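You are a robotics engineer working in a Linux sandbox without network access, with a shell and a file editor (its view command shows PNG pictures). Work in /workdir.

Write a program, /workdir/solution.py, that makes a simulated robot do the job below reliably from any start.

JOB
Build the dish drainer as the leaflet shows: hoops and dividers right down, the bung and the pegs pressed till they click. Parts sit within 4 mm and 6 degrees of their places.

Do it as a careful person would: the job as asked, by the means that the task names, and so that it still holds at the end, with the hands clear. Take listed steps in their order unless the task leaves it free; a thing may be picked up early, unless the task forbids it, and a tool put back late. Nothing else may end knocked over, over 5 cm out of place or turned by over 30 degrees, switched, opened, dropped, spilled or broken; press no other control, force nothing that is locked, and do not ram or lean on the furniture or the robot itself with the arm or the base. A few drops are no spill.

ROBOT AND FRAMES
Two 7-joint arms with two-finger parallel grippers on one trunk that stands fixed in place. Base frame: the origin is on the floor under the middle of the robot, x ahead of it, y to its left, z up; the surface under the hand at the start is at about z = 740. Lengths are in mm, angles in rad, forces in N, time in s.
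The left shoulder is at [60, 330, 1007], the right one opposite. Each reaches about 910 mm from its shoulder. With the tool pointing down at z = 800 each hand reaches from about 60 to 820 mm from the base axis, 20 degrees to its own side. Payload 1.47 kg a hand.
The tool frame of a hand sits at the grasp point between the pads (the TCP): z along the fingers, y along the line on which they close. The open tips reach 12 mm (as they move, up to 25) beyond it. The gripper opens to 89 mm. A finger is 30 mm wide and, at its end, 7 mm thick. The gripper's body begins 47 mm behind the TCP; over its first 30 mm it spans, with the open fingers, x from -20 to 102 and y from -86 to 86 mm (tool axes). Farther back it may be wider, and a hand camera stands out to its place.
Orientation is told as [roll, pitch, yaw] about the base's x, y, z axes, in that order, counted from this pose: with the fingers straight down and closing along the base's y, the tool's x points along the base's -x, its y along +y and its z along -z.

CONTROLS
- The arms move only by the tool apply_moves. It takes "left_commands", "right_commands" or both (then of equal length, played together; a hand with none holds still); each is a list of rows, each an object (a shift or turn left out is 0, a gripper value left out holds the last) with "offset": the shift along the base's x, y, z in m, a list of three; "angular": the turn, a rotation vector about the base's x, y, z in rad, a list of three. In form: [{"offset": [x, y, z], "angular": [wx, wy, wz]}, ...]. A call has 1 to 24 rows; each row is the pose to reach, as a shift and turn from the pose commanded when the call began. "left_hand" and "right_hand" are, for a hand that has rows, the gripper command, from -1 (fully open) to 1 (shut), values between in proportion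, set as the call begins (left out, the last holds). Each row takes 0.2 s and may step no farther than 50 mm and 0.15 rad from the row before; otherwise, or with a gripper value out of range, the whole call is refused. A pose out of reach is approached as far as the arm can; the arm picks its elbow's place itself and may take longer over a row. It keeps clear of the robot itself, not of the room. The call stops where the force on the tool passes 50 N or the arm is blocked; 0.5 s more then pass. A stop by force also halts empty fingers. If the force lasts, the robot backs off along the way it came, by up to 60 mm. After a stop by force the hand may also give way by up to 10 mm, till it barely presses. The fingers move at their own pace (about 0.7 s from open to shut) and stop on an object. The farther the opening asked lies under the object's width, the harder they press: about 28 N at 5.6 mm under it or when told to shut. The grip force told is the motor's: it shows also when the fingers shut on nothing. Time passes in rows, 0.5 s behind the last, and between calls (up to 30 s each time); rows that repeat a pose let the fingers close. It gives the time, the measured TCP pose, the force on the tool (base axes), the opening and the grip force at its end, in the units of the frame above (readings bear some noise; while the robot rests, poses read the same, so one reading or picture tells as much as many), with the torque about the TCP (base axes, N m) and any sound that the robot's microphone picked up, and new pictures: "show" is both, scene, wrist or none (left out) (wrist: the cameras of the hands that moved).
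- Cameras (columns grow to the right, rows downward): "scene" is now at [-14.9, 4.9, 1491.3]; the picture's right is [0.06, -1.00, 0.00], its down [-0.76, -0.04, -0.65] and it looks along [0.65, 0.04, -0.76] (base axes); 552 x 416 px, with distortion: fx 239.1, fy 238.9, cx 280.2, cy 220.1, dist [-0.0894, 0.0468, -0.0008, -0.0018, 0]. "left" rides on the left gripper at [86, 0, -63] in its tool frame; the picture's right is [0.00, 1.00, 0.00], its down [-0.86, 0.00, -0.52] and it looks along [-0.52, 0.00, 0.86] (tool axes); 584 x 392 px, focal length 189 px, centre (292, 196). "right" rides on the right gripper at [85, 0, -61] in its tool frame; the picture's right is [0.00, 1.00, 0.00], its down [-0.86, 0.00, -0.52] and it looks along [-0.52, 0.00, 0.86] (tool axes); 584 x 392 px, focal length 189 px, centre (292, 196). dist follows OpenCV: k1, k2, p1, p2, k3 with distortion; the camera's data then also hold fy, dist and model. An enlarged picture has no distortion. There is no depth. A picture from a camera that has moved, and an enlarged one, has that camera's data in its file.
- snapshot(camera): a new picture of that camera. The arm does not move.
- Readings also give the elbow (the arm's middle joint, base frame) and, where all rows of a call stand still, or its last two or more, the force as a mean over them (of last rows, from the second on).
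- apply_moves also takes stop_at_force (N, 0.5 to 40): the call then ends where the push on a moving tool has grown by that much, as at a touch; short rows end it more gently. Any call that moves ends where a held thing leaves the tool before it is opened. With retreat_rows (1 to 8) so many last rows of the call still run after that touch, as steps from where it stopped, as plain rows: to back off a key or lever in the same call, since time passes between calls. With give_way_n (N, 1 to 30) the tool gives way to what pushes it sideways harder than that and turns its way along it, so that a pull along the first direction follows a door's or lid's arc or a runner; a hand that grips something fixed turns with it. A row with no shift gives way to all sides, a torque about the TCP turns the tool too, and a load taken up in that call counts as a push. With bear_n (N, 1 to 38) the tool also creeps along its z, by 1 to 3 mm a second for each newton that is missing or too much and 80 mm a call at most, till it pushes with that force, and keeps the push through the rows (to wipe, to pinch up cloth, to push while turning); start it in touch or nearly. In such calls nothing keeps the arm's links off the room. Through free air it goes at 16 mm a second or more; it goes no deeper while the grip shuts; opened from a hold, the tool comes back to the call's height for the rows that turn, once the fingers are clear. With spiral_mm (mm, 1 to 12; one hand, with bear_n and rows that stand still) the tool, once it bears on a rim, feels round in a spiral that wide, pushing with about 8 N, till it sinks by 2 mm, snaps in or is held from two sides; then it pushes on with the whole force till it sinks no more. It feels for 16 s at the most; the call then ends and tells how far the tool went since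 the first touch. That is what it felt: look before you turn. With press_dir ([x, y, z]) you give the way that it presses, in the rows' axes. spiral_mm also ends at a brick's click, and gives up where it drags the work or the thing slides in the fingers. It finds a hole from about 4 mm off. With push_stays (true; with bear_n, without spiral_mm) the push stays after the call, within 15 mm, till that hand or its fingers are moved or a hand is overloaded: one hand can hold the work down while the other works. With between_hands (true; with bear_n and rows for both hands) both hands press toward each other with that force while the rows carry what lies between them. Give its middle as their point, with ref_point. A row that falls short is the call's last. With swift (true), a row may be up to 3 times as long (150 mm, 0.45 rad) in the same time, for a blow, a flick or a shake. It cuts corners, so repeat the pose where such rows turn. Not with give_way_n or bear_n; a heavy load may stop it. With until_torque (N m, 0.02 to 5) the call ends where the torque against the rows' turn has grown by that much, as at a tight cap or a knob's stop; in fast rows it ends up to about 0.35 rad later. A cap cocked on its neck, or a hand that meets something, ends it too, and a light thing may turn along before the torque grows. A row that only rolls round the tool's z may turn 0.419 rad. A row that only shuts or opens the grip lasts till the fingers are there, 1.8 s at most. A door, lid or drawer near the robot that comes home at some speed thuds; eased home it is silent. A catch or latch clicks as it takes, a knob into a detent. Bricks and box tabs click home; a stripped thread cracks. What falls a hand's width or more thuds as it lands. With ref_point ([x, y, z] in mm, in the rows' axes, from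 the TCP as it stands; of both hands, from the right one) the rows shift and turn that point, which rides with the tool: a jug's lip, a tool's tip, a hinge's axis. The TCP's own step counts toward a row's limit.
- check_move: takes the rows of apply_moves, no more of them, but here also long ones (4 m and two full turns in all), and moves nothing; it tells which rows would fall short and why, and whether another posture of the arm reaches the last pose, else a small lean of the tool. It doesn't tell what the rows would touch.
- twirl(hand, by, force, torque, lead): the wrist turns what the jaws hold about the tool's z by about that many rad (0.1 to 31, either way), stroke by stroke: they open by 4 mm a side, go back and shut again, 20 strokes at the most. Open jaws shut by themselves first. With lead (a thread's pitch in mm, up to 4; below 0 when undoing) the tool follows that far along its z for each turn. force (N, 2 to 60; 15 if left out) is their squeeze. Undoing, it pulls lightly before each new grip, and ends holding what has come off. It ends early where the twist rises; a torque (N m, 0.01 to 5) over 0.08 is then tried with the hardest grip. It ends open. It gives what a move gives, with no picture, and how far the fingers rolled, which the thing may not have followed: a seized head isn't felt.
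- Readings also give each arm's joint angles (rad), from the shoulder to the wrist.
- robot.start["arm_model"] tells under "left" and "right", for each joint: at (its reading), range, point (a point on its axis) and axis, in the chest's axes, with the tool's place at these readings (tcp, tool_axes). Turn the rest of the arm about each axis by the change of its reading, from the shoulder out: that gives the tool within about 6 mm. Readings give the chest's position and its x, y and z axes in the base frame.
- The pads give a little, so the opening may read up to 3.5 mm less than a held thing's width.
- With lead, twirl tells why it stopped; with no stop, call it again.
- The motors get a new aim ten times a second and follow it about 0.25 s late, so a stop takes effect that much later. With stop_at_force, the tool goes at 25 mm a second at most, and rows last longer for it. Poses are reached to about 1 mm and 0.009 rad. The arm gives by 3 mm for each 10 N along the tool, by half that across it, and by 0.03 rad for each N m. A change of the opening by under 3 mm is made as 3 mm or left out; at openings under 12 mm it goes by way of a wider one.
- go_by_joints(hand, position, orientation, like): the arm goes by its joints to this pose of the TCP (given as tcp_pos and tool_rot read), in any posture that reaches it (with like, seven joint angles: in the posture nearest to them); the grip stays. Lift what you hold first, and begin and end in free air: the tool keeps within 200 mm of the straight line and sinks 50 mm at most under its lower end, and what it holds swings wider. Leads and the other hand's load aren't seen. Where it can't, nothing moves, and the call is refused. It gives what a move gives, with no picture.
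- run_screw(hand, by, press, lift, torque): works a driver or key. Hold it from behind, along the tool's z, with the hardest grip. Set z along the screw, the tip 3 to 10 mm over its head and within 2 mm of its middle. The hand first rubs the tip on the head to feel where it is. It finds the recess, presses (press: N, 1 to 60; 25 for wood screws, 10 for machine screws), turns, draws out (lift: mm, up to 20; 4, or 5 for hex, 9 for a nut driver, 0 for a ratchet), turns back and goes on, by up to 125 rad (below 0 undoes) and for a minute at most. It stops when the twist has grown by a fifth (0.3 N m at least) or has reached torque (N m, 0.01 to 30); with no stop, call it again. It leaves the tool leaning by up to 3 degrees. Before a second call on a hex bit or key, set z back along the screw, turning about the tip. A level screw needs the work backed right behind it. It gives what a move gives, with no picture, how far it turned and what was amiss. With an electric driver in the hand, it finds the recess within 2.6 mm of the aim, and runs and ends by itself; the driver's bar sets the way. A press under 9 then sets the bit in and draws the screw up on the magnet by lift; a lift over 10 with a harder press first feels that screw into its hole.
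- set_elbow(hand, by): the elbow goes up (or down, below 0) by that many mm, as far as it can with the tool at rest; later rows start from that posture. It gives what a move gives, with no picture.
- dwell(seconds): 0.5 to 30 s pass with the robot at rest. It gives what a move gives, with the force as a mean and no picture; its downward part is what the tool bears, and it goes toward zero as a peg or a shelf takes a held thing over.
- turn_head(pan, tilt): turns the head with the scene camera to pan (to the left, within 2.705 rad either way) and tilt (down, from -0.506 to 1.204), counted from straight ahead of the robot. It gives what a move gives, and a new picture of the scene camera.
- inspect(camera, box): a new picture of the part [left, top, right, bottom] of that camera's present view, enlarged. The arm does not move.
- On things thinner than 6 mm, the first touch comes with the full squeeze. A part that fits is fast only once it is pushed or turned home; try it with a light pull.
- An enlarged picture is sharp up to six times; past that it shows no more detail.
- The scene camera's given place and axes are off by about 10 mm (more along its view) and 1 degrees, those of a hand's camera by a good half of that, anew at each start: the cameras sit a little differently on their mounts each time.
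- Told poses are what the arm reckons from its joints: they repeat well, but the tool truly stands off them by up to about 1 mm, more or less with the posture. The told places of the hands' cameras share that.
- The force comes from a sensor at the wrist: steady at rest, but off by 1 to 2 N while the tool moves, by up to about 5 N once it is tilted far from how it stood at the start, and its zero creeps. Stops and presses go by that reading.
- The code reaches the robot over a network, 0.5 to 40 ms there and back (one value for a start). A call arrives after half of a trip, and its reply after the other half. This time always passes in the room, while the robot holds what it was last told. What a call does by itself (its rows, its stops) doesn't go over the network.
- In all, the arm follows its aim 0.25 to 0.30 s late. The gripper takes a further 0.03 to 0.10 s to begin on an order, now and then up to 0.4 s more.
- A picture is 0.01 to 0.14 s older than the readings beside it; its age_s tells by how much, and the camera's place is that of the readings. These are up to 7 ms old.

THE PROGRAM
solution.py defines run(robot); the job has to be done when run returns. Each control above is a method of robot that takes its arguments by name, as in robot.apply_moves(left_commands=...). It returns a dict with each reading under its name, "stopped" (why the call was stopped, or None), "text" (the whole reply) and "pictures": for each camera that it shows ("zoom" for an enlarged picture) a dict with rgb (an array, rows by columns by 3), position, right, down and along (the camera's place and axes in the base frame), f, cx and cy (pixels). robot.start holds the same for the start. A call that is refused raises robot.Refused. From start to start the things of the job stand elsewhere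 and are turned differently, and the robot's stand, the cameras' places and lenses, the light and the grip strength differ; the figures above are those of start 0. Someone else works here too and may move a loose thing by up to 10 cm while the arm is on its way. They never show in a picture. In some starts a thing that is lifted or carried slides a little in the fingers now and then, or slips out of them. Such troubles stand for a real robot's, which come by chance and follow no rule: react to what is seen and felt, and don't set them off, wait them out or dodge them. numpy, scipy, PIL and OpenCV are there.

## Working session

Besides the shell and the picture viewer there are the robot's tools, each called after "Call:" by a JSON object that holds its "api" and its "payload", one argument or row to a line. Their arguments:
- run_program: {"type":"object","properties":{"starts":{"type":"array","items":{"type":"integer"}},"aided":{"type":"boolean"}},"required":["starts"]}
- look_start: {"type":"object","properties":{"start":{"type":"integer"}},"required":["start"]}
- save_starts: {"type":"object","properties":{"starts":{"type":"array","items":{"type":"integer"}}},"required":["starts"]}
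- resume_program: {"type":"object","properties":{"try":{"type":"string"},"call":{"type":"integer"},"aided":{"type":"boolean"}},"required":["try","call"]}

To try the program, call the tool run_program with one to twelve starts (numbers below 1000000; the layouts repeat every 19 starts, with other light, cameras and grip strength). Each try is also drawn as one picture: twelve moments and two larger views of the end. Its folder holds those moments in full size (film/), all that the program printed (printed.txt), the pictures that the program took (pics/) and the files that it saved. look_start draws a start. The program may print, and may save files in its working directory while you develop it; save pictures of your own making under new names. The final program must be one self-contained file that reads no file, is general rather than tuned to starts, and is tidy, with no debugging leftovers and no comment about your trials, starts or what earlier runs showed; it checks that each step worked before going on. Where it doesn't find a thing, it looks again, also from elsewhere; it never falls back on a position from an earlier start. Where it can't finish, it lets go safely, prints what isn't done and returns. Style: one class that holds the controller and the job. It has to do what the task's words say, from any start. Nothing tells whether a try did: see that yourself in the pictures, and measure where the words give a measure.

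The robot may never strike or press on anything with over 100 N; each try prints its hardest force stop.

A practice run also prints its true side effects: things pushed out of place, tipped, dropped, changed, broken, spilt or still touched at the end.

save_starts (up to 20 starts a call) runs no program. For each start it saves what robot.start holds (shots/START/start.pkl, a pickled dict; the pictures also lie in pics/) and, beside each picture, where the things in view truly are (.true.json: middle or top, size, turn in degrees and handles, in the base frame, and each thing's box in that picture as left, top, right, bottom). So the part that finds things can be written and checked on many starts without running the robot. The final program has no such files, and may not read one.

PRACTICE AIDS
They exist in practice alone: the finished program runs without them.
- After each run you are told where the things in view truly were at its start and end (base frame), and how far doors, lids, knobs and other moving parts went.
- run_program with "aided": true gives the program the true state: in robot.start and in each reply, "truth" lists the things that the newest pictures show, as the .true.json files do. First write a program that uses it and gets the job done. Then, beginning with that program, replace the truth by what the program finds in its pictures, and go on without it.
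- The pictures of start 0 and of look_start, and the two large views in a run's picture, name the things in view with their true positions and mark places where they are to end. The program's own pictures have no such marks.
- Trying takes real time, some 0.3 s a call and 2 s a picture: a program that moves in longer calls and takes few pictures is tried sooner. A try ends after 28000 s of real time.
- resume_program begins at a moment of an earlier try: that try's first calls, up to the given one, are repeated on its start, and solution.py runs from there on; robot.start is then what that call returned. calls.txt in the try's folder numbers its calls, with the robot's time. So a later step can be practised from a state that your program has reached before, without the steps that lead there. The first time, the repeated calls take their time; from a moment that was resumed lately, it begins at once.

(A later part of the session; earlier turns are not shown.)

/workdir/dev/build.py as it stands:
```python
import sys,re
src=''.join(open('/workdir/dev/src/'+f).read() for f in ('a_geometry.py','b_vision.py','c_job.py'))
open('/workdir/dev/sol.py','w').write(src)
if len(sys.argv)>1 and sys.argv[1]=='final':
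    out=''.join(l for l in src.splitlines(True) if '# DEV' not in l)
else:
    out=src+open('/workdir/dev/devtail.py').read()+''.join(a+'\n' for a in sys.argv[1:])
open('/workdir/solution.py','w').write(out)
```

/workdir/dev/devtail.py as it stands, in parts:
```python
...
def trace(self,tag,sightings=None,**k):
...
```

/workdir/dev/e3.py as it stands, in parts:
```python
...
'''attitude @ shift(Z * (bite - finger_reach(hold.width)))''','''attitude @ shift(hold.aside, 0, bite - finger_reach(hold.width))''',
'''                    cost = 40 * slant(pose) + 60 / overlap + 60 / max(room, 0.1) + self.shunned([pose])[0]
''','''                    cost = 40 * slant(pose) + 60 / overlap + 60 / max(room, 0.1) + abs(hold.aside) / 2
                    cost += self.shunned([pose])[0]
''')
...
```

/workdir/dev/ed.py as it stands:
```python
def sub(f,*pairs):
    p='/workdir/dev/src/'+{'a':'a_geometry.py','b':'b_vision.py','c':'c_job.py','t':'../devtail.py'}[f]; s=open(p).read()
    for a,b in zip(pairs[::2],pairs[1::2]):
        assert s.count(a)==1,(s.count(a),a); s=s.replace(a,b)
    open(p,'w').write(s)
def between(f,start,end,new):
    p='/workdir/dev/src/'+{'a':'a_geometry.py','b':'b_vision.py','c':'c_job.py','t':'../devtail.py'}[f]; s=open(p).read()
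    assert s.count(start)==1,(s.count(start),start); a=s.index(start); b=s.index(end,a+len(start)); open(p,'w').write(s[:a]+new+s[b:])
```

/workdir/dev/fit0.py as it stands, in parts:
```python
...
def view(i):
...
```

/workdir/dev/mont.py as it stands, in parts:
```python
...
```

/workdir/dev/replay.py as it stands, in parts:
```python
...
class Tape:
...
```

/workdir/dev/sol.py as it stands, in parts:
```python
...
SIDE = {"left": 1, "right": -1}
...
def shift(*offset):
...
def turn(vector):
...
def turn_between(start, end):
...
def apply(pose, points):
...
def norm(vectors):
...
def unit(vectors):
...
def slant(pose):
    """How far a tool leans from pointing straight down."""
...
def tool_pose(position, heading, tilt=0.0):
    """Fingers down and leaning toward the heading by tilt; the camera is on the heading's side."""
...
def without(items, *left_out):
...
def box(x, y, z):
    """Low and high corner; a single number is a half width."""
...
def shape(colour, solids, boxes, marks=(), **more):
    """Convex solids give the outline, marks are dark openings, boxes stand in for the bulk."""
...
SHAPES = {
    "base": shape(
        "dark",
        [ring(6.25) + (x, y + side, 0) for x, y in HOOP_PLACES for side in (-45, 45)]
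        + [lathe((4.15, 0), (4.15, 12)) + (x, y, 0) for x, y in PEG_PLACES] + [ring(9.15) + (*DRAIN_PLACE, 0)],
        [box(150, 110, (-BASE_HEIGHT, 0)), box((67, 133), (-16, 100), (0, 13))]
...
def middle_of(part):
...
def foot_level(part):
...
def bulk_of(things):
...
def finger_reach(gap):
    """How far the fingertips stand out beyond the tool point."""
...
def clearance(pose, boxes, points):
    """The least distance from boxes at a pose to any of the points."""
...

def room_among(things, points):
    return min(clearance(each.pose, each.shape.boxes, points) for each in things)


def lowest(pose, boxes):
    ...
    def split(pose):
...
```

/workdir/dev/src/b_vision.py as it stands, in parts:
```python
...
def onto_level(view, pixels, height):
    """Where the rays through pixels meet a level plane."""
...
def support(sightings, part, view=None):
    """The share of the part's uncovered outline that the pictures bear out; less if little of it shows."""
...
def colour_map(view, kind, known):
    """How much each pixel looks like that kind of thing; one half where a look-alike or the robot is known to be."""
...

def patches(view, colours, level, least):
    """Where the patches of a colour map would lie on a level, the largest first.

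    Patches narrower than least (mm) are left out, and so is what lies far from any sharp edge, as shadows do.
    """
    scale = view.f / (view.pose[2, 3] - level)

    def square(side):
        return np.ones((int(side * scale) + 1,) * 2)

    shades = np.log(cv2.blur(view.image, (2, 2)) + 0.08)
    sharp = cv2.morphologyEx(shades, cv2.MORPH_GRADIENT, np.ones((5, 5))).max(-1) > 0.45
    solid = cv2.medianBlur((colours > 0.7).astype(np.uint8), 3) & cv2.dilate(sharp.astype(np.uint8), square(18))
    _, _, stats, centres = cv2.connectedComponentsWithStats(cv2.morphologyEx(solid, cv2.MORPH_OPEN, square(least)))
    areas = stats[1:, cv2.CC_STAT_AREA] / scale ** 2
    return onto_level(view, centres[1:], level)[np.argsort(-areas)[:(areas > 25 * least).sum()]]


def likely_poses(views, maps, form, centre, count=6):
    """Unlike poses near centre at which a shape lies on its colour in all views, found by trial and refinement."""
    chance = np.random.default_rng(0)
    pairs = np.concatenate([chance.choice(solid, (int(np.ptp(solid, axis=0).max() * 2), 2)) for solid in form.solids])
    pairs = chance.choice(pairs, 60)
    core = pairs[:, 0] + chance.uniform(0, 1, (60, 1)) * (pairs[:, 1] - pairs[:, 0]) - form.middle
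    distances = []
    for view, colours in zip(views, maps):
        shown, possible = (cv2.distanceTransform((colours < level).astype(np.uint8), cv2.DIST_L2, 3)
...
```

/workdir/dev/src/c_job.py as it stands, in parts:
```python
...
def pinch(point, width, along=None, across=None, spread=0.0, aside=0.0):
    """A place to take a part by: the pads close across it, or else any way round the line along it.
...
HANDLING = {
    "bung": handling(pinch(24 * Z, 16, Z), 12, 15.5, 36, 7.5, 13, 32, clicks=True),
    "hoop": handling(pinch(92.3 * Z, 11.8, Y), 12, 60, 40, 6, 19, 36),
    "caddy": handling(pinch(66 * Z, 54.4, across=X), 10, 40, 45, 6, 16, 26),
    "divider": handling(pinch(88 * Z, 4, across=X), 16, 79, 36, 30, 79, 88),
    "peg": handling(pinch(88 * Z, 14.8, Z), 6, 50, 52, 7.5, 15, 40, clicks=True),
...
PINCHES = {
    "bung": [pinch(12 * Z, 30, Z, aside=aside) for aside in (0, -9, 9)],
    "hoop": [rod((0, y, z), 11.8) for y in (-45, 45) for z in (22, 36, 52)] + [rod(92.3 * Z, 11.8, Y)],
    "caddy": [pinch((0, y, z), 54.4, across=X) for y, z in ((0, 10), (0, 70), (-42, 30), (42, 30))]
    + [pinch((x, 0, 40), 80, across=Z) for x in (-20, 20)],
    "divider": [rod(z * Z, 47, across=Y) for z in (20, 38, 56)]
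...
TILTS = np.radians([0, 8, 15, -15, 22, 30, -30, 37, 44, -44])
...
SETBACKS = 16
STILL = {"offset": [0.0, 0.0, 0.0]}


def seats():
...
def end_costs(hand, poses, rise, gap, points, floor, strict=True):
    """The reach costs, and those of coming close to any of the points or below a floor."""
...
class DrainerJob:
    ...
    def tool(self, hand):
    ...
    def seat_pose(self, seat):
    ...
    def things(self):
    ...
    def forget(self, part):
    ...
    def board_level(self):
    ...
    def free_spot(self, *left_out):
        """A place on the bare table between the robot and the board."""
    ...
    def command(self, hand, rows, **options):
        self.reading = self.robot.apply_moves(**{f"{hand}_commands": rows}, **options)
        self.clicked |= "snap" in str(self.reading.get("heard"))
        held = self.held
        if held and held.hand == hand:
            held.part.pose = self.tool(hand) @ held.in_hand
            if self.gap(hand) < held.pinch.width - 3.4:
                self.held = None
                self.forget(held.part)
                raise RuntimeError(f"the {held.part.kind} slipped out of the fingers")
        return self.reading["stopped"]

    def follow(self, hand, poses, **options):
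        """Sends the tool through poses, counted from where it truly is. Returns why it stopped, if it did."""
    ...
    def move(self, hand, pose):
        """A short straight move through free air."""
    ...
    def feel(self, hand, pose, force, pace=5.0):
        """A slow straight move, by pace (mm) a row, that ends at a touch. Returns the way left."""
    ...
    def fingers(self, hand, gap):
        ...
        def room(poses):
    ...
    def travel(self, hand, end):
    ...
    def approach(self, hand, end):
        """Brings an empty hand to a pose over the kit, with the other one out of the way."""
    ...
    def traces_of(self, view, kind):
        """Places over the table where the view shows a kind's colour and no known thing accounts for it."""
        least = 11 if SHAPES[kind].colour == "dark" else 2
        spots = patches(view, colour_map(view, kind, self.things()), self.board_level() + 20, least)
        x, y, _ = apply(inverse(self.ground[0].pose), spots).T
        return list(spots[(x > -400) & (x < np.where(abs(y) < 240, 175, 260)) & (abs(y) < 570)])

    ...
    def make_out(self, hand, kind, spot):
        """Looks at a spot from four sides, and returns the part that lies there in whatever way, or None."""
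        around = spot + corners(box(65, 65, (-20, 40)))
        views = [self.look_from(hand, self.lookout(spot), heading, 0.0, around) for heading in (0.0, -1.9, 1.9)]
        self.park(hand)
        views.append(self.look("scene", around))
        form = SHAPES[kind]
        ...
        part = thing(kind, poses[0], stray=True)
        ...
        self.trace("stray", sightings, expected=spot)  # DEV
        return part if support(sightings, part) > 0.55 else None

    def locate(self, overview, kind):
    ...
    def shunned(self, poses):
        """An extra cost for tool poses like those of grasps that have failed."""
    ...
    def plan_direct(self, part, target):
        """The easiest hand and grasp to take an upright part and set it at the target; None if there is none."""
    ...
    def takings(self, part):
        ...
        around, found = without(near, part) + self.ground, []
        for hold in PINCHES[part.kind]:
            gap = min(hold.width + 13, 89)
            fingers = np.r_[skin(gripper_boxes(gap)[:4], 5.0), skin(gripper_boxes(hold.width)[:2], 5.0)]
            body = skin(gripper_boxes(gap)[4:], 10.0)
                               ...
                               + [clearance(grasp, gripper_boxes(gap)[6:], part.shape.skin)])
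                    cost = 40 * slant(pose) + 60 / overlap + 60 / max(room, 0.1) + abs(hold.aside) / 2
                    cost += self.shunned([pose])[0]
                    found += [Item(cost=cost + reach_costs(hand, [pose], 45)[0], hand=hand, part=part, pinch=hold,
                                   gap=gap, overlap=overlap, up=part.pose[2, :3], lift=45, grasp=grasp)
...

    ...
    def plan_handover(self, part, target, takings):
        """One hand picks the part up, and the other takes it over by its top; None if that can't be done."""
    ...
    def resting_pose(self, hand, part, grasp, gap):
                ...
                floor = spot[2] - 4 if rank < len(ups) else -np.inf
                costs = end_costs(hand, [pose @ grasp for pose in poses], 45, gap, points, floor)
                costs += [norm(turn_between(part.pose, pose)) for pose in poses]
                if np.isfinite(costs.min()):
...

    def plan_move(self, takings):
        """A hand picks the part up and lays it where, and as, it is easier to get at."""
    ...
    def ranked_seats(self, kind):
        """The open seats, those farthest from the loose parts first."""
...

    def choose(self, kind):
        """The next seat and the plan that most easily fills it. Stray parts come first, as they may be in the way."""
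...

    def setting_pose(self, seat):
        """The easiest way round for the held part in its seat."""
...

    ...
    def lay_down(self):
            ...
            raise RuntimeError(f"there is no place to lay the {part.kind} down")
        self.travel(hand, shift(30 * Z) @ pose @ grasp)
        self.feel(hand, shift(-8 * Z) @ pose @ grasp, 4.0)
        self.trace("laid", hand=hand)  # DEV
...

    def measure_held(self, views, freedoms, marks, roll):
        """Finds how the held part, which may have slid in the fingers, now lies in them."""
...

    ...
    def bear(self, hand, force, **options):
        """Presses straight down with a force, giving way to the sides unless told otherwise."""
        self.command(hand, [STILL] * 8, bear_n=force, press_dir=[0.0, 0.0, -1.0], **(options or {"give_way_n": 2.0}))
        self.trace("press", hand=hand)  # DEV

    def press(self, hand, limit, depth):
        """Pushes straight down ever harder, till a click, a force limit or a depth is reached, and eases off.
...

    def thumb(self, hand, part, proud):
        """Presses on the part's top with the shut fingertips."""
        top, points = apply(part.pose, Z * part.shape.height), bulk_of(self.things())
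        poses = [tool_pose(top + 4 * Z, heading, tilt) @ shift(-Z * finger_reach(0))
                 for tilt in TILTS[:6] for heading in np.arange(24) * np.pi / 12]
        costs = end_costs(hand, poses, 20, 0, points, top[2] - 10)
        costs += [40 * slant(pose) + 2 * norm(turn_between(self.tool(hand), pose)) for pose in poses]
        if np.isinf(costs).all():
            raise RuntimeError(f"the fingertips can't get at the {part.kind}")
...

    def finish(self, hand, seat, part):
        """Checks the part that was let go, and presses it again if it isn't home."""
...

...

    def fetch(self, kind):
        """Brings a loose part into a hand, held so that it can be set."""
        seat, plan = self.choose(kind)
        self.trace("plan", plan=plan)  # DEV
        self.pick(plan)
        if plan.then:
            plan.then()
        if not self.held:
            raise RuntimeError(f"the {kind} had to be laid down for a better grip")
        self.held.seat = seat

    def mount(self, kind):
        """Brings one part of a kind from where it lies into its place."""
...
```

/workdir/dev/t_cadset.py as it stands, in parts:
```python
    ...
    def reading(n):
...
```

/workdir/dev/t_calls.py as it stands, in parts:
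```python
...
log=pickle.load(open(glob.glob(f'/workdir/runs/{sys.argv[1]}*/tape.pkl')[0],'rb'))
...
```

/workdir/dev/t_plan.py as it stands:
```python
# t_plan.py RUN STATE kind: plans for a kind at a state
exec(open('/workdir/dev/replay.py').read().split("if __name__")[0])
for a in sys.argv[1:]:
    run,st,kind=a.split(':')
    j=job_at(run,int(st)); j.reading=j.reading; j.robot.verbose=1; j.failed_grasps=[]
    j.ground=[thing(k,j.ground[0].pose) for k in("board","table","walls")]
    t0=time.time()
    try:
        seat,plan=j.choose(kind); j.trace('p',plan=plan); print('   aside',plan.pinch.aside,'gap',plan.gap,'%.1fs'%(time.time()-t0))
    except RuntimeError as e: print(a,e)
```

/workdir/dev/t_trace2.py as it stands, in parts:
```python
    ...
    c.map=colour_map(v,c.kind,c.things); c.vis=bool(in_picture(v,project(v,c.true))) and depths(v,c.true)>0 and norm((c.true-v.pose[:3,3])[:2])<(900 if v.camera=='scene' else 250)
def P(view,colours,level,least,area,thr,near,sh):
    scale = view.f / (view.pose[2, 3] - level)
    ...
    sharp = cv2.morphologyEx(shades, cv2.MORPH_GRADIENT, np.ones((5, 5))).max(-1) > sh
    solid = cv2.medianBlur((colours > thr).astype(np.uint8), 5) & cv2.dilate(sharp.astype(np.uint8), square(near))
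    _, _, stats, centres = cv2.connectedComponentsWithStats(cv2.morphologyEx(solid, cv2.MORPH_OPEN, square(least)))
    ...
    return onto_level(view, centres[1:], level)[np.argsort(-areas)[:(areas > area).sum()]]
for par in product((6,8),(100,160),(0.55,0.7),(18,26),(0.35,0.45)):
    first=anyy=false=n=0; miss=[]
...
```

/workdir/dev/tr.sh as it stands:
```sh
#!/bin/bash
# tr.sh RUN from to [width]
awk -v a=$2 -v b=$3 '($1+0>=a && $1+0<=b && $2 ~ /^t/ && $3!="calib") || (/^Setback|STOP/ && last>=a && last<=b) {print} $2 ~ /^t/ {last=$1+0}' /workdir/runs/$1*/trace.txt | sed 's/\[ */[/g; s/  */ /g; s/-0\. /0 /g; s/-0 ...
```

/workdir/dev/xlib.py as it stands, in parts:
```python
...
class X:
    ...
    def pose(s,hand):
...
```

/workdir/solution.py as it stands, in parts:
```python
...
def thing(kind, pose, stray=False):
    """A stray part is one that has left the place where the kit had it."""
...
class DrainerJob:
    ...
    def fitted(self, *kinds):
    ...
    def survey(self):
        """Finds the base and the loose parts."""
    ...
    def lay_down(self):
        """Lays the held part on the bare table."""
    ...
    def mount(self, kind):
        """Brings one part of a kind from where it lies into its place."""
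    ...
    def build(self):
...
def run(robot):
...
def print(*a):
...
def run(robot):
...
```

```bash
cd /workdir/dev && python3 - <<'EOF'
s=open('t_trace2.py').read()
s=s.replace("def P(view,colours,level,least,area,thr,near,sh):","def P(view,colours,level,least,area,thr,near,sh,dk):").replace("(colours > thr).astype","((colours > thr)&(view.image.mean(-1)<dk)).astype")
s=s.replace("product((6,8),(100,160),(0.55,0.7),(18,26),(0.35,0.45))","product((6,8),(130,),(0.55,),(18,1000),(0.45,),(0.24,0.28,0.32,0.36))")
open('t_trace2.py','w').write(s)
EOF
python3 t_trace2.py
```

```text
(6, 130, 0.55, 18, 0.45, 0.24) 37 34 34 12 [15, 25, 40]
(6, 130, 0.55, 18, 0.45, 0.28) 37 31 36 16 [25]
(6, 130, 0.55, 18, 0.45, 0.32) 37 34 36 21 [25]
(6, 130, 0.55, 18, 0.45, 0.36) 37 33 37 36 []
(6, 130, 0.55, 1000, 0.45, 0.24) 37 34 34 12 [15, 25, 40]
(6, 130, 0.55, 1000, 0.45, 0.28) 37 31 36 16 [25]
(6, 130, 0.55, 1000, 0.45, 0.32) 37 34 36 25 [25]
(6, 130, 0.55, 1000, 0.45, 0.36) 37 33 37 32 []
(8, 130, 0.55, 18, 0.45, 0.24) 37 35 35 8 [25, 40]
(8, 130, 0.55, 18, 0.45, 0.28) 37 33 36 12 [25]
(8, 130, 0.55, 18, 0.45, 0.32) 37 34 36 14 [25]
(8, 130, 0.55, 18, 0.45, 0.36) 37 35 37 23 []
(8, 130, 0.55, 1000, 0.45, 0.24) 37 34 34 8 [15, 25, 40]
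(8, 130, 0.55, 1000, 0.45, 0.28) 37 31 36 13 [25]
(8, 130, 0.55, 1000, 0.45, 0.32) 37 35 36 16 [25]
(8, 130, 0.55, 1000, 0.45, 0.36) 37 34 37 26 []
```

```bash
cd /workdir/dev && python3 - <<'EOF'
from ed import *
between('b','def patches(','def likely_poses(','''def patches(view, colours, level, least):
    """Where the patches of a colour map that are wider than least (mm) would lie on a level, the largest first."""
    scale = view.f / (view.pose[2, 3] - level)
    solid = cv2.medianBlur((colours > 0.55).astype(np.uint8), 5)
    solid = cv2.morphologyEx(solid, cv2.MORPH_OPEN, np.ones((int(least * scale) + 1,) * 2))
    _, _, stats, centres = cv2.connectedComponentsWithStats(solid)
    areas = stats[1:, cv2.CC_STAT_AREA] / scale ** 2
    return onto_level(view, centres[1:], level)[np.argsort(-areas)[:(areas > 16 * least).sum()]]


''')
sub('c','''        least = 11 if SHAPES[kind].colour == "dark" else 2
        spots = patches(view, colour_map(view, kind, self.things()), self.board_level() + 20, least)
''','''        colours, least = colour_map(view, kind, self.things()), 2
        if SHAPES[kind].colour == "dark":
            # Shadows are paler than a dark part, or else narrow.
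            colours, least = colours * (view.image.mean(-1) < 0.35), 8
        spots = patches(view, colours, self.board_level() + 20, least)
''',
'''        return part if support(sightings, part) > 0.55 else None
''','''        borne_out = sum(support(sightings, part, view) > 0.5 for view in views)
        return part if support(sightings, part) > 0.55 and borne_out > 1 else None
''')
EOF
python3 build.py; python3 t_calls.py 023_start51 1287 1295 | cut -c1-190;  python3 t_calls.py 023_start51 1318 1322 | cut -c1-190; python3 mont.py /tmp/v/m.jpg 1 0.62 ../runs/023_start51/v1284_stray.jpg ../runs/023_start48/v460_stray.jpg && echo ok
```

```text
1287 apply_moves left 8 [   0.    0. -166.] {} [552.3, 274.6, 823.8] [0.007, 0.488, -1.506] F [0.4, 0.3, 1.2] gap 60.1  
1288 inspect {'camera': 'left', 'box': [182, 120, 399, 266]}
1289 inspect {'camera': 'scene', 'box': [148, 199, 240, 269]}
1290 apply_moves left 1 [ -0.  -2. -13.] {} [552.0, 272.2, 811.0] [0.01, 0.496, -1.496] F [0.3, 0.4, 1.3] gap 60.1  
1291 apply_moves left 8 [  0.   1. -38.] {'stop_at_force': 4.0} [553.1, 272.0, 781.3] [0.005, 0.496, -1.506] F [0.0, 0.6, 1.8] gap 60.1 stopped in row 8 (left hand): the force on the tool ch
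1292 apply_moves left 1 [0. 0. 2.] {} [551.9, 273.2, 783.8] [0.009, 0.496, -1.505] F [0.1, 0.9, 1.2] gap 60.1  
1293 apply_moves left 4 [-0. -0. 45.] {} [552.0, 272.6, 829.2] [0.012, 0.494, -1.503] F [0.0, 0.8, 1.0] gap 60.1  
1294 apply_moves left 8 [  0.   0. 161.] {} [551.9, 272.9, 989.6] [0.012, 0.496, -1.503] F [0.4, 0.8, 0.8] gap 60.1  
1295 go_by_joints left 0  {} [220.1, 385.3, 1110.2] [0.003, 0.002, -3.14] F [1.2, 0.4, 1.2] gap 60.1  
1318 apply_moves left 1 [  0.   1. -12.] {} [551.5, 281.3, 810.8] [-0.004, -0.243, 1.634] F [0.6, 0.9, 1.1] gap 60.1  
1319 apply_moves left 8 [  0.   0. -38.] {'stop_at_force': 4.0} [552.2, 281.1, 781.5] [-0.002, -0.243, 1.632] F [0.8, 0.5, 1.8] gap 60.1 stopped in row 8 (left hand): the force on the tool c
1320 apply_moves left 1 [0. 0. 2.] {} [551.7, 281.0, 783.8] [-0.004, -0.243, 1.632] F [0.5, 0.6, 0.8] gap 60.1  
1321 apply_moves left 4 [-1. -0. 45.] {} [550.8, 281.4, 828.5] [-0.004, -0.243, 1.632] F [0.6, 0.2, 0.9] gap 60.1  
1322 apply_moves left 8 [  0.   0. 162.] {} [551.0, 281.4, 990.3] [-0.004, -0.243, 1.632] F [0.5, 0.4, 0.7] gap 60.1  
ok
```

View /tmp/v/m.jpg

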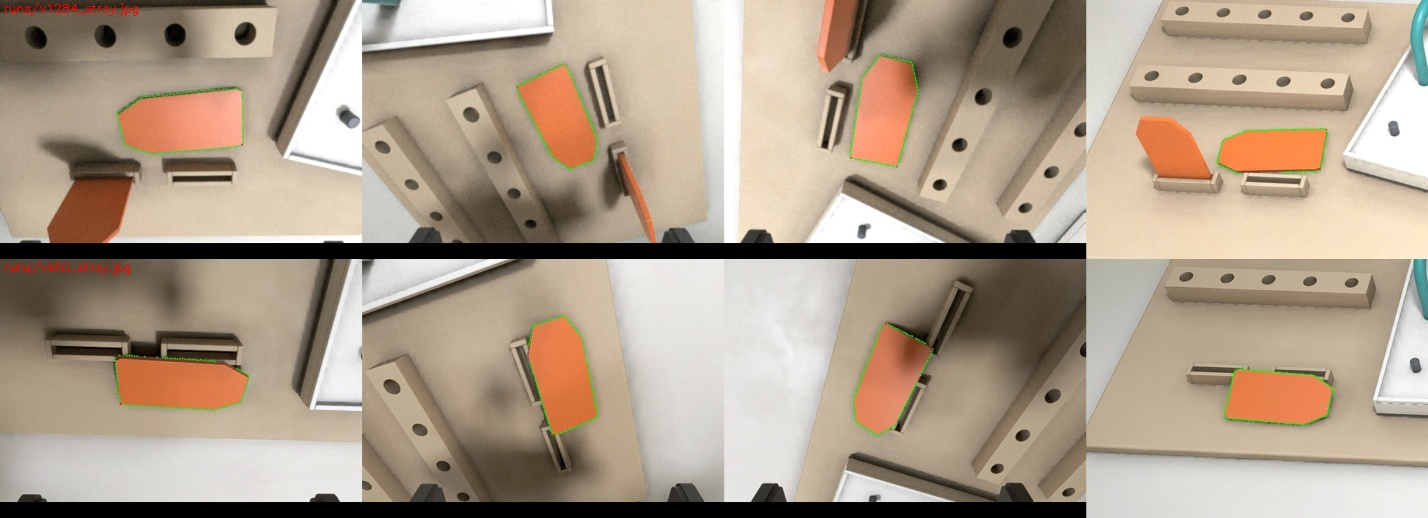

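```bash
cd /workdir/dev && cat > e6.py <<'EOF'
from ed import *
sub('a','''def room_among(things, points):
    return min(clearance(each.pose, each.shape.boxes, points) for each in things)
''','''def room_among(things, points):
    """How near points come to any of the things, taken a little wider than they are."""
    return min(clearance(each.pose, each.shape.boxes + box(2.5, 2.5, 0), points) for each in things)
''')
sub('c','''        for hold in PINCHES[part.kind]:
            gap = min(hold.width + 13, 89)
''','''        for hold, spare in product(PINCHES[part.kind], (13, 7)):
            gap = min(hold.width + spare, 89)
''','''                    cost = 40 * slant(pose) + 60 / overlap + 60 / max(room, 0.1) + abs(hold.aside) / 2
                    cost += self.shunned([pose])[0]
''','''                    cost = 40 * slant(pose) + 60 / overlap + 60 / max(room, 0.1) + self.shunned([pose])[0]
                    cost += abs(hold.aside) / 2 + 3 * (13 - spare)
''',
'''            if self.gap(hand) < held.pinch.width - 3.4:
                self.held = None
                self.forget(held.part)
                raise RuntimeError(f"the {held.part.kind} slipped out of the fingers")
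        return self.reading["stopped"]
''','''            if self.gap(hand) < max(held.pinch.width - 3.4, 0.6):
                self.note_slip()
                raise RuntimeError(f"the {held.part.kind} slipped")
        return self.reading["stopped"]

    def note_slip(self):
        """A part that has slipped is gone, or else hangs in the fingers by a thinner place and must be laid down."""
        held, self.held = self.held, None
        self.command(held.hand, [STILL] * 3)
        if self.gap(held.hand) < 1.5:
            self.forget(held.part)
        else:
            held.pinch, held.seat = pinch(held.pinch.point, self.gap(held.hand)), None
            self.held = held
''',
'''        self.travel(hand, shift(30 * Z) @ pose @ grasp)
''','''        self.travel(hand, shift(90 * Z) @ pose @ grasp)
''',
'''                costs = end_costs(hand, [pose @ grasp for pose in poses], 45, gap, points, floor)
''','''                costs = end_costs(hand, [pose @ grasp for pose in poses], 90, gap, points, floor)
''')
between('c','''    def choose(self, kind):''','''    def setting_pose(''','''    def plan_part(self, part, seats_left):
        """A seat and a plan for a part that no hand can take and set directly; no seat if it is only to be moved."""
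        tries = sum(norm(failed[:3, 3] - middle_of(part)) < 80 for failed in self.failed_grasps)
        takings = [] if part.stray and tries > 1 else self.takings(part)
        for seat, target in seats_left:
            plan = self.plan_handover(part, target, takings)
            if plan:
                return seat, plan
        return None, self.plan_move(takings)

    def choose(self, parts):
        """The next seat and the plan that most easily fills it with one of the parts; None for what there isn't."""
        seats_left = [(seat, self.seat_pose(seat)) for seat in self.ranked_seats(parts[0].kind)]
        for seat, target in seats_left:
            plans = [plan for plan in (self.plan_direct(part, target) for part in parts) if plan]
            if plans:
                return seat, min(plans, key=lambda plan: plan.cost + 0.04 * norm((plan.part.pose - target)[:3, 3]))
        for part in parts:
            tries = sum(norm(failed[:3, 3] - middle_of(part)) < 80 for failed in self.failed_grasps)
            takings = [] if part.stray and tries > 1 else self.takings(part)
            for seat, target in seats_left:
                plan = self.plan_handover(part, target, takings)
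                if plan:
                    return seat, plan
            plan = self.plan_move(takings)
            if plan:
                return None, plan
        return None, None

''')
between('c','''    def plan_part(''','''    def choose(''','')
between('c','''    def thumb(self, hand, part, proud):''','''    def finish(''','''    def thumb(self, hand, part, proud):
        """Presses on the part's top with the shut fingertips."""
        hand = self.touch([hand], part, apply(part.pose, Z * part.shape.height), 10 + proud)
        self.press(hand, 40.0 if HANDLING[part.kind].clicks else 12.0, proud + 3)
        self.move(hand, shift(Z * 25) @ self.tool(hand))
        self.fingers(hand, 40)

''')
sub('c','''    def measure_held(self, views, freedoms, marks, roll):''','''    def touch(self, hands, part, top, depth, way=0 * Z):
        """Sets the shut fingertips of one of the hands on a point of a part, with room to go on that way."""
        points = bulk_of(without(self.things(), part))
        poses = [tool_pose(top + 4 * Z, heading, tilt) @ shift(-Z * finger_reach(0))
                 for tilt in TILTS[:6] for heading in np.arange(24) * np.pi / 12]
        costs = np.array([sum(end_costs(hand, shift(way * share) @ poses, 20, 0, points, top[2] - 10) for share in (0, 1))
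                          + [80 * slant(pose) + 4 * norm(turn_between(self.tool(hand), pose)) for pose in poses]
                          for hand in hands])
        if np.isinf(costs).all():
            raise RuntimeError(f"the fingertips can't get at the {part.kind}")
        hand, pose = hands[costs.min(1).argmin()], poses[costs.min(0).argmin()]
        self.fingers(hand, 0)
        self.approach(hand, shift(Z * 20) @ pose)
        self.feel(hand, shift(-Z * depth) @ pose, 5.0)
        return hand

    def drag(self, part):
        """Bears on a part that can't be taken where it lies, and draws it to where there is more room."""
        own, others, middle = bulk_of([part]), bulk_of(without(self.things(), part)), middle_of(part)
        others = others[others[:, 2] > foot_level(part) + 3]
        inward = unit((self.free_spot(part) - middle) * (1, 1, 0))

        def merit(way):
            return way @ inward / 10 + sum(clearance(shift(way * share) @ part.pose, part.shape.boxes, others)
                                           for share in (0.2, 0.5, 1))

        way = max((apply(turn(Z * angle), 45 * inward) for angle in np.arange(24) * np.pi / 12), key=merit)
        hand = self.touch(list(SIDE), part, own[np.argmin(norm((own - middle)[:, :2]) - own[:, 2])], 14, way)
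        self.follow(hand, [shift(way * share) @ self.tool(hand) for share in np.arange(1, 21) / 20],
                    bear_n=5.0, press_dir=DOWNWARD)
        self.trace("dragged", hand=hand, miss=shift(way))  # DEV
        self.move(hand, shift(Z * 25) @ self.tool(hand))
        self.forget(part)
        self.failed_grasps = []

    def measure_held(self, views, freedoms, marks, roll):''',
'''press_dir=[0.0, 0.0, -1.0]''','''press_dir=DOWNWARD''',
'''STILL = {"offset": [0.0, 0.0, 0.0]}
''','''STILL = {"offset": [0.0, 0.0, 0.0]}
DOWNWARD = [0.0, 0.0, -1.0]
''')
between('c','''    def fetch(self, kind):''','''        self.trace("plan"''','''    def fetch(self, kind):
        """Brings a loose part into a hand, held so that it can be set. A stray one may be in the way, so it is first."""
        parts = [part for part in self.loose if part.kind == kind]
        if not parts:
            raise RuntimeError(f"no loose {kind} is to be seen")
        parts = [part for part in parts if part.stray][:1] or parts
        seat, plan = self.choose(parts)
        if not plan and parts[0].stray:
            self.drag(parts[0])
        if not plan:
            raise RuntimeError(f"no hand could take a {kind} as it lay")
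''')
EOF
python3 e6.py && python3 build.py && sed -i 's/seat,plan=j.choose(kind); /P=[p for p in j.loose if p.kind==kind]; seat,plan=j.choose([p for p in P if p.stray][:1] or P); plan or (_ for _ in ()).throw(RuntimeError("no plan")); /' t_plan.py && python3 t_plan.py 023_start51:1284:divider 023_start48:460:divider 022_start48:63:bung 022_start50:63:bung 022_start50:234:hoop 022_start50:467:divider 022_start48:600:peg; ls ../runs/023_start48/state4* ; grep -n "RESUME" *.py *.sh | grep -v devtail | head
```

```text
1284 t2304 p divider left tilt 14 cost 97 q4 2.08 q7 -1.1 <lambda> pinch [ 0.  0. 20.] w 47 overlap 2.0
   aside 0.0 gap 54 0.5s
023_start48:460:divider no plan
63 t100 p bung left tilt 20 cost 121 q4 1.22 q7 0.3 <lambda> pinch [ 0.  0. 12.] w 30 overlap 2.0
   aside 9 gap 43 4.8s
63 t100 p bung right tilt 0 cost 110 q4 1.09 q7 -1.4 <lambda> pinch [ 0.  0. 12.] w 30 overlap 2.0
   aside 9 gap 43 5.2s
234 t360 p hoop right tilt 0 cost 34 q4 1.73 q7 -1.2 <lambda> pinch [ 0. 45. 22.] w 11.8 overlap 4.5
   aside 0.0 gap 24.8 6.9s
467 t721 p divider left tilt 0 cost 29 q4 2.27 q7 1.7 <lambda> pinch [  0. -20.  25.] w 4 overlap 12.0
   aside 0.0 gap 17 2.5s
600 t912 p peg right tilt 0 cost 39 q4 2.20 q7 -1.2 <lambda> pinch [0. 0. 5.] w 19.4 overlap 7.0
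   aside 0.0 gap 32.4 10.6s
../runs/023_start48/state406.pkl
../runs/023_start48/state429.pkl
../runs/023_start48/state446.pkl
../runs/023_start48/state460.pkl
../runs/023_start48/state463.pkl
../runs/023_start48/state466.pkl
../runs/023_start48/state469.pkl
../runs/023_start48/state472.pkl
../runs/023_start48/state475.pkl
../runs/023_start48/state478.pkl
```

```bash
cd /workdir/dev && cat > resume.py <<'EOF'
# resume.py RUN STATE 'code using job' [extra file]: builds a dev solution that resumes from a saved state
import sys,glob,pickle,subprocess,base64,zlib
b=open(glob.glob(f'/workdir/runs/{sys.argv[1]}*/state{int(sys.argv[2]):03d}.pkl')[0],'rb').read()
subprocess.run(['python3','/workdir/dev/build.py'])
with open('/workdir/solution.py','a') as f:
    for x in sys.argv[4:]: f.write(open(x).read()+'\n')
    f.write(f'''import base64,zlib
def _go(job):
    job.ground=[thing(k,job.ground[0].pose) for k in("board","table","walls")]
    def until(kind,n=8):
        have=len(job.fitted(kind))
        for _ in range(n):
            try:
                if _:
                    if job.held:
                        job.held.tries+=1
                        if job.held.tries>2 or not job.held.seat: job.lay_down()
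                    job.survey()
                job.mount(kind)
                if len(job.fitted(kind))>have: print('DONE',kind); return
            except RuntimeError as e: print('Setback:',e)
    {sys.argv[3]}
RESUME=(zlib.decompress(base64.b64decode({base64.b64encode(zlib.compress(b))!r})),_go)
''')
EOF
python3 resume.py 023_start48 460 'until("divider")'; grep -n "^460\|^459\| 460 " ../runs/023_start48/calls.txt | head -3
```

```text
459:459 723.5 s go_by_joints
460:460 723.5 s inspect
```

Call:
{"api": "resume_program", "payload": {
  "try": "023_start48",
  "call": 460,
  "aided": true
}}

```text
start 48: the program ran to its end; ended at 1074 s after 182 calls; force stops 0; side effects: none; picture: runs/024_start48/film.png
truly, at the start (base frame, mm): drainer base middle [588.0, 105.0, 769.0], turned -90.0 degrees; plate hoop middle [668.0, 310.0, 802.0], turned -90.0 degrees; plate hoop middle [668.0, 353.0, 802.0], turned -90.0 degrees; plate hoop middle [667.0, 396.0, 802.0], turned -90.0 degrees; plate hoop middle [667.0, 439.0, 802.0], turned -90.0 degrees; plate hoop middle [667.0, 482.0, 802.0], turned -90.0 degrees; flatware caddy middle [705.0, -145.0, 792.0], turned 104.0 degrees; caddy divider middle [513.0, 335.0, 800.0], turned -90.0 degrees; caddy divider middle [512.0, 415.0, 800.0], turned -90.0 degrees; glass peg middle [499.0, -95.0, 803.0], turned -90.0 degrees; glass peg middle [499.0, -153.0, 803.0], turned -90.0 degrees; glass peg middle [500.0, -211.0, 803.0], turned -90.0 degrees; glass peg middle [500.0, -269.0, 803.0], turned -90.0 degrees; drain bung middle [659.0, -289.0, 767.0], turned -177.0 degrees; beige kit board middle [598.0, 105.0, 758.0], turned -90.0 degrees
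truly, at the end (base frame, mm): drainer base middle [589.0, 105.0, 769.0], turned -90.0 degrees; plate hoop middle [630.0, 87.0, 808.0], turned 90.0 degrees; plate hoop middle [630.0, 122.0, 808.0], turned -90.0 degrees; plate hoop middle [630.0, 156.0, 808.0], turned -90.0 degrees; plate hoop middle [630.0, 190.0, 808.0], turned -90.0 degrees; plate hoop middle [630.0, 223.0, 808.0], turned -90.0 degrees; flatware caddy middle [631.0, 5.0, 814.0], turned 90.0 degrees; caddy divider middle [648.0, 6.0, 826.0], turned -90.0 degrees; caddy divider middle [485.0, 348.0, 762.0], turned 0.0 degrees; glass peg middle [499.0, -95.0, 803.0], turned -90.0 degrees; glass peg middle [499.0, -153.0, 803.0], turned -90.0 degrees; glass peg middle [500.0, -211.0, 803.0], turned -90.0 degrees; glass peg middle [500.0, -269.0, 803.0], turned -90.0 degrees; drain bung middle [519.0, -17.0, 780.0], turned -13.0 degrees; beige kit board middle [598.0, 105.0, 758.0], turned -90.0 degrees
Setback: no hand could take a divider as it lay
Setback: no hand could take a divider as it lay
Setback: no hand could take a divider as it lay
Setback: no hand could take a divider as it lay
Setback: no hand could take a divider as it lay
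Setback: no hand could take a divider as it lay
Setback: no hand could take a divider as it lay
Setback: no hand could take a divider as it lay
calls 182 real 391 cpu 26
```

```bash
cd /workdir/dev && bash tr.sh 024_start48 0 60 190 | grep -v "survey\|locate"; python3 t_calls.py 024_start48 1 9 | cut -c1-260;  python3 - <<'EOF'
exec(open('/workdir/dev/replay.py').read().split("if __name__")[0])
t=Tape('024_start48')
for n in range(1,9):
    if 'bear_n' in t.log[n][1]: print(t.log[n][2]['text'][:700])
EOF
```

```text
6 t738 dragged miss [-44.9 -3.7 0. ] [0. 0. 0.] p [445.5 347. 776.3] F [1.2 1.1 4.7] gap 0.0 g 22.8 
Setback: no hand could take a divider as it lay
26 t770 stray l:div 112/121 l:div 123/126 l:div 121/128 s:div 143/146 at [485.7 348.4 761.2] d [-6. -2.4 -9.8] up [0 -100. 1.] foot 750.7 TRUE [486. 348. 763.] tilt 90
31 t786 dragged miss [-44.8 -3.8 0. ] [0. 0. 0.] p [445.2 347.5 776. ] F [1.6 0.9 4.6] gap 0.0 g 23.0 
Setback: no hand could take a divider as it lay
51 t816 stray l:div 113/119 l:div 122/125 l:div 122/129 s:div 144/147 at [484.7 348.6 761.4] d [-6.1 -2.3 -9.7] up [0. -100. 1.] foot 750.8 TRUE [485. 348. 762.] tilt 90
56 t832 dragged miss [-44.8 -3.9 0. ] [0. 0. 0.] p [444.1 348. 776.1] F [2. 1. 4.2] gap 0.0 g 22.2 
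Setback: no hand could take a divider as it lay
1 dwell right 0  {'seconds': 0.5} [220.3, -384.7, 1110.2] [-0.002, -0.002, 3.138] F [0.2, -0.5, 0.3] gap 65.2  
2 apply_moves left 1 [0. 0. 0.] {'left_hand': 1.0} [220.3, 385.3, 1110.0] [0.0, -0.002, -3.14] F [-0.6, 0.7, 0.9] gap 0.0  
3 go_by_joints left 0  {} [489.7, 350.2, 989.6] [0.002, 0.002, -1.571] F [-0.4, 0.7, 0.5] gap 0.0  
4 apply_moves left 9 [  -1.    0. -177.] {} [488.2, 350.5, 812.8] [-0.002, 0.002, -1.573] F [-0.4, 0.4, 0.9] gap 0.0  
5 apply_moves left 7 [  1.  -0. -35.] {'stop_at_force': 5.0} [488.9, 350.5, 791.7] [-0.004, 0.002, -1.573] F [-1.1, 0.3, 1.6] gap 0.0 stopped in row 6 (left hand): the force on the tool changed  
6 apply_moves left 20 [-45.  -4.   0.] {'bear_n': 5.0, 'press_dir': [0.0, 0.0, -1.0]} [445.5, 347.0, 776.3] [0.003, 0.0, -1.571] F [1.2, 1.1, 4.7] gap 0.0  
7 apply_moves left 1 [ 0.  0. 25.] {} [443.0, 346.8, 798.2] [-0.002, 0.002, -1.572] F [-0.8, 0.7, 0.6] gap 0.0  
8 apply_moves left 9 [  0.   0. 192.] {} [444.0, 346.8, 990.8] [-0.002, 0.002, -1.572] F [-0.3, 0.6, 1.0] gap 0.0  
9 go_by_joints left 0  {} [220.2, 384.7, 1109.6] [-0.002, 0.004, 3.142] F [-0.5, 0.7, 0.9] gap 0.0  
time_s: 738.4
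left_tcp_pos: [445.5, 347.0, 776.3]
left_tool_rot: [0.003, 0.0, -1.571]
left_wrist_force: [1.2, 1.1, 4.7]
left_wrist_torque: [-0.19, -0.06, 0.01]
left_finger_gap: 0.0
left_gripper_force: 22.8
left_joint angles: [-0.072, 0.11, 0.026, 2.56, -0.007, 0.468, 1.531]
left_elbow: [144.0, 335.1, 1291.8]
right_tcp_pos: [220.3, -384.7, 1110.2]
right_tool_rot: [-0.002, -0.002, 3.138]
right_wrist_force: [0.4, -0.6, 0.3]
right_wrist_torque: [0.09, 0.07, 0.02]
right_finger_gap: 65.2
right_gripper_force: 0.2
right_joint angles: [-0.349, -1.021, 0.007, 2.367, 0.009, 1.799, -0.339]
right_elbow: [-149.0, -254.0, 1205.0]
left joints allow a turn about the tool's z of: [4.712, -1.571]
chest positio
```

```bash
cd /workdir/dev && cat > e7.py <<'EOF'
from ed import *
between('c','''    def touch(self, hands''','''    def measure_held(''','''    def touch(self, hands, spot, depth, points, way=0 * Z):
        """Feels down to a spot with shut fingertips that have room to go on that way. Returns the hand, or None."""
        poses = [tool_pose(spot + 4 * Z, heading, tilt) @ shift(-Z * finger_reach(0))
                 for tilt in TILTS[:6] for heading in np.arange(24) * np.pi / 12]
        costs = np.array([end_costs(hand, poses, 20, 0, points, spot[2] - 10)
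                          + end_costs(hand, shift(way) @ poses, 20, 0, points, spot[2] - 10)
                          + [80 * slant(pose) + 4 * norm(turn_between(self.tool(hand), pose)) for pose in poses]
                          for hand in hands])
        if np.isinf(costs).all():
            return None
        hand, pose = hands[costs.min(1).argmin()], poses[costs.min(0).argmin()]
        self.fingers(hand, 0)
        self.approach(hand, shift(Z * 20) @ pose)
        self.feel(hand, shift(-Z * depth) @ pose, 5.0)
        return hand

    def shove(self, part):
        """Pushes a part that can't be taken where it lies to where there is more room."""
        own, points, middle = bulk_of([part]), bulk_of(without(self.things(), part)), middle_of(part)
        points = points[points[:, 2] > foot_level(part) + 3]
        inward = unit((self.free_spot(part) - middle) * (1, 1, 0))

        def merit(way):
            return 8 * way @ inward + sum(clearance(shift(way * length) @ part.pose, part.shape.boxes, points)
                                          for length in (10, 25, 50))

        for way in sorted((apply(turn(Z * k * np.pi / 12), inward) for k in range(24)), key=merit, reverse=True):
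            in_line = own[abs((own - middle) @ np.cross(Z, way)) < 15]
            behind = np.r_[(middle + way * (((in_line - middle) @ way).min() - 18))[:2], foot_level(part)]
            hand = self.touch(list(SIDE), behind, 9, points, 70 * way)
            if hand:
                self.move(hand, shift(Z) @ self.tool(hand))
                self.feel(hand, shift(70 * way) @ self.tool(hand), 7.0)
                self.trace("shoved", hand=hand, miss=shift(way))  # DEV
                self.move(hand, shift(25 * Z - 4 * way) @ self.tool(hand))
                break
        self.forget(part)
        self.failed_grasps = []

''')
sub('c','''        hand = self.touch([hand], part, apply(part.pose, Z * part.shape.height), 10 + proud)
''','''        if not self.touch([hand], apply(part.pose, Z * part.shape.height), 10 + proud, bulk_of(self.things())):
            raise RuntimeError(f"the fingertips can't get at the {part.kind}")
''','self.drag(parts[0])','self.shove(parts[0])',
'''press_dir=DOWNWARD''','''press_dir=[0.0, 0.0, -1.0]''','''DOWNWARD = [0.0, 0.0, -1.0]
''','')
EOF
python3 e7.py && python3 resume.py 023_start48 460 'until("divider",5)'
```

```text
(no output)
```

Call:
{"api": "resume_program", "payload": {
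  "try": "023_start48",
  "call": 460,
  "aided": true
}}

```text
start 48: the program ran to its end; ended at 918 s after 112 calls; force stops 0; side effects: none; picture: runs/025_start48/film.png
truly, at the start (base frame, mm): drainer base middle [588.0, 105.0, 769.0], turned -90.0 degrees; plate hoop middle [668.0, 310.0, 802.0], turned -90.0 degrees; plate hoop middle [668.0, 353.0, 802.0], turned -90.0 degrees; plate hoop middle [667.0, 396.0, 802.0], turned -90.0 degrees; plate hoop middle [667.0, 439.0, 802.0], turned -90.0 degrees; plate hoop middle [667.0, 482.0, 802.0], turned -90.0 degrees; flatware caddy middle [705.0, -145.0, 792.0], turned 104.0 degrees; caddy divider middle [513.0, 335.0, 800.0], turned -90.0 degrees; caddy divider middle [512.0, 415.0, 800.0], turned -90.0 degrees; glass peg middle [499.0, -95.0, 803.0], turned -90.0 degrees; glass peg middle [499.0, -153.0, 803.0], turned -90.0 degrees; glass peg middle [500.0, -211.0, 803.0], turned -90.0 degrees; glass peg middle [500.0, -269.0, 803.0], turned -90.0 degrees; drain bung middle [659.0, -289.0, 767.0], turned -177.0 degrees; beige kit board middle [598.0, 105.0, 758.0], turned -90.0 degrees
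truly, at the end (base frame, mm): drainer base middle [588.0, 105.0, 769.0], turned -90.0 degrees; plate hoop middle [630.0, 87.0, 808.0], turned 90.0 degrees; plate hoop middle [630.0, 122.0, 808.0], turned -90.0 degrees; plate hoop middle [630.0, 156.0, 808.0], turned -90.0 degrees; plate hoop middle [630.0, 190.0, 808.0], turned -90.0 degrees; plate hoop middle [629.0, 223.0, 808.0], turned -90.0 degrees; flatware caddy middle [630.0, 5.0, 814.0], turned 90.0 degrees; caddy divider middle [647.0, 6.0, 826.0], turned -90.0 degrees; caddy divider middle [486.0, 348.0, 763.0], turned 0.0 degrees; glass peg middle [499.0, -95.0, 803.0], turned -90.0 degrees; glass peg middle [499.0, -153.0, 803.0], turned -90.0 degrees; glass peg middle [500.0, -211.0, 803.0], turned -90.0 degrees; glass peg middle [500.0, -269.0, 803.0], turned -90.0 degrees; drain bung middle [519.0, -17.0, 780.0], turned -13.0 degrees; beige kit board middle [598.0, 105.0, 758.0], turned -90.0 degrees; dish drainer leaflet middle [895.0, 119.0, 873.0], turned -91.0 degrees
Setback: no hand could take a divider as it lay
Setback: no hand could take a divider as it lay
Setback: no hand could take a divider as it lay
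Setback: no hand could take a divider as it lay
Setback: no hand could take a divider as it lay
calls 112 real 173 cpu 18
```

```bash
cd /workdir; ls; ls dev; wc -l dev/src/*; ls runs | tail -20
```

```text
dev
pics
runs
shots
solution.py
start0
ba0.py
ba1.pkl
ba1.py
ba2.py
build.py
col.py
devtail.py
dump.py
e1.py
e2.py
e3.py
e4.py
e5.py
e6.py
e7.py
ed.py
fit0.py
kin0.py
m3.py
meas.py
meas2.py
mont.py
pano.py
reach0.py
reach1.py
replay.py
resume.py
room.py
sol.py
src
src_v016
src_v019
src_v022
t_aim.py
t_base.py
t_cad.py
t_cad2.py
t_cadset.py
t_cal.py
t_cal2.py
t_calls.py
t_click.py
t_col.py
t_div.py
t_from.py
t_hoop.py
t_load.py
t_mounts.py
t_moves.py
t_plan.py
t_rail.py
t_raw.py
t_raw2.py
t_sec.py
t_stage.py
t_stray.py
t_strayset.py
t_survey.py
t_table.py
t_trace.py
t_trace2.py
t_traceset.py
tr.sh
truth.py
x_div.py
x_drop.py
x_hand.py
xlib.py
  285 dev/src/a_geometry.py
  358 dev/src/b_vision.py
 1224 dev/src/c_job.py
 1867 total
016_start46
017_start0
018_start39
019_start39
020_start43
020_start46
021_start38
021_start39
021_start40
021_start41
022_start47
022_start48
022_start49
022_start50
023_start48
023_start49
023_start51
023_start52
024_start48
025_start48
```

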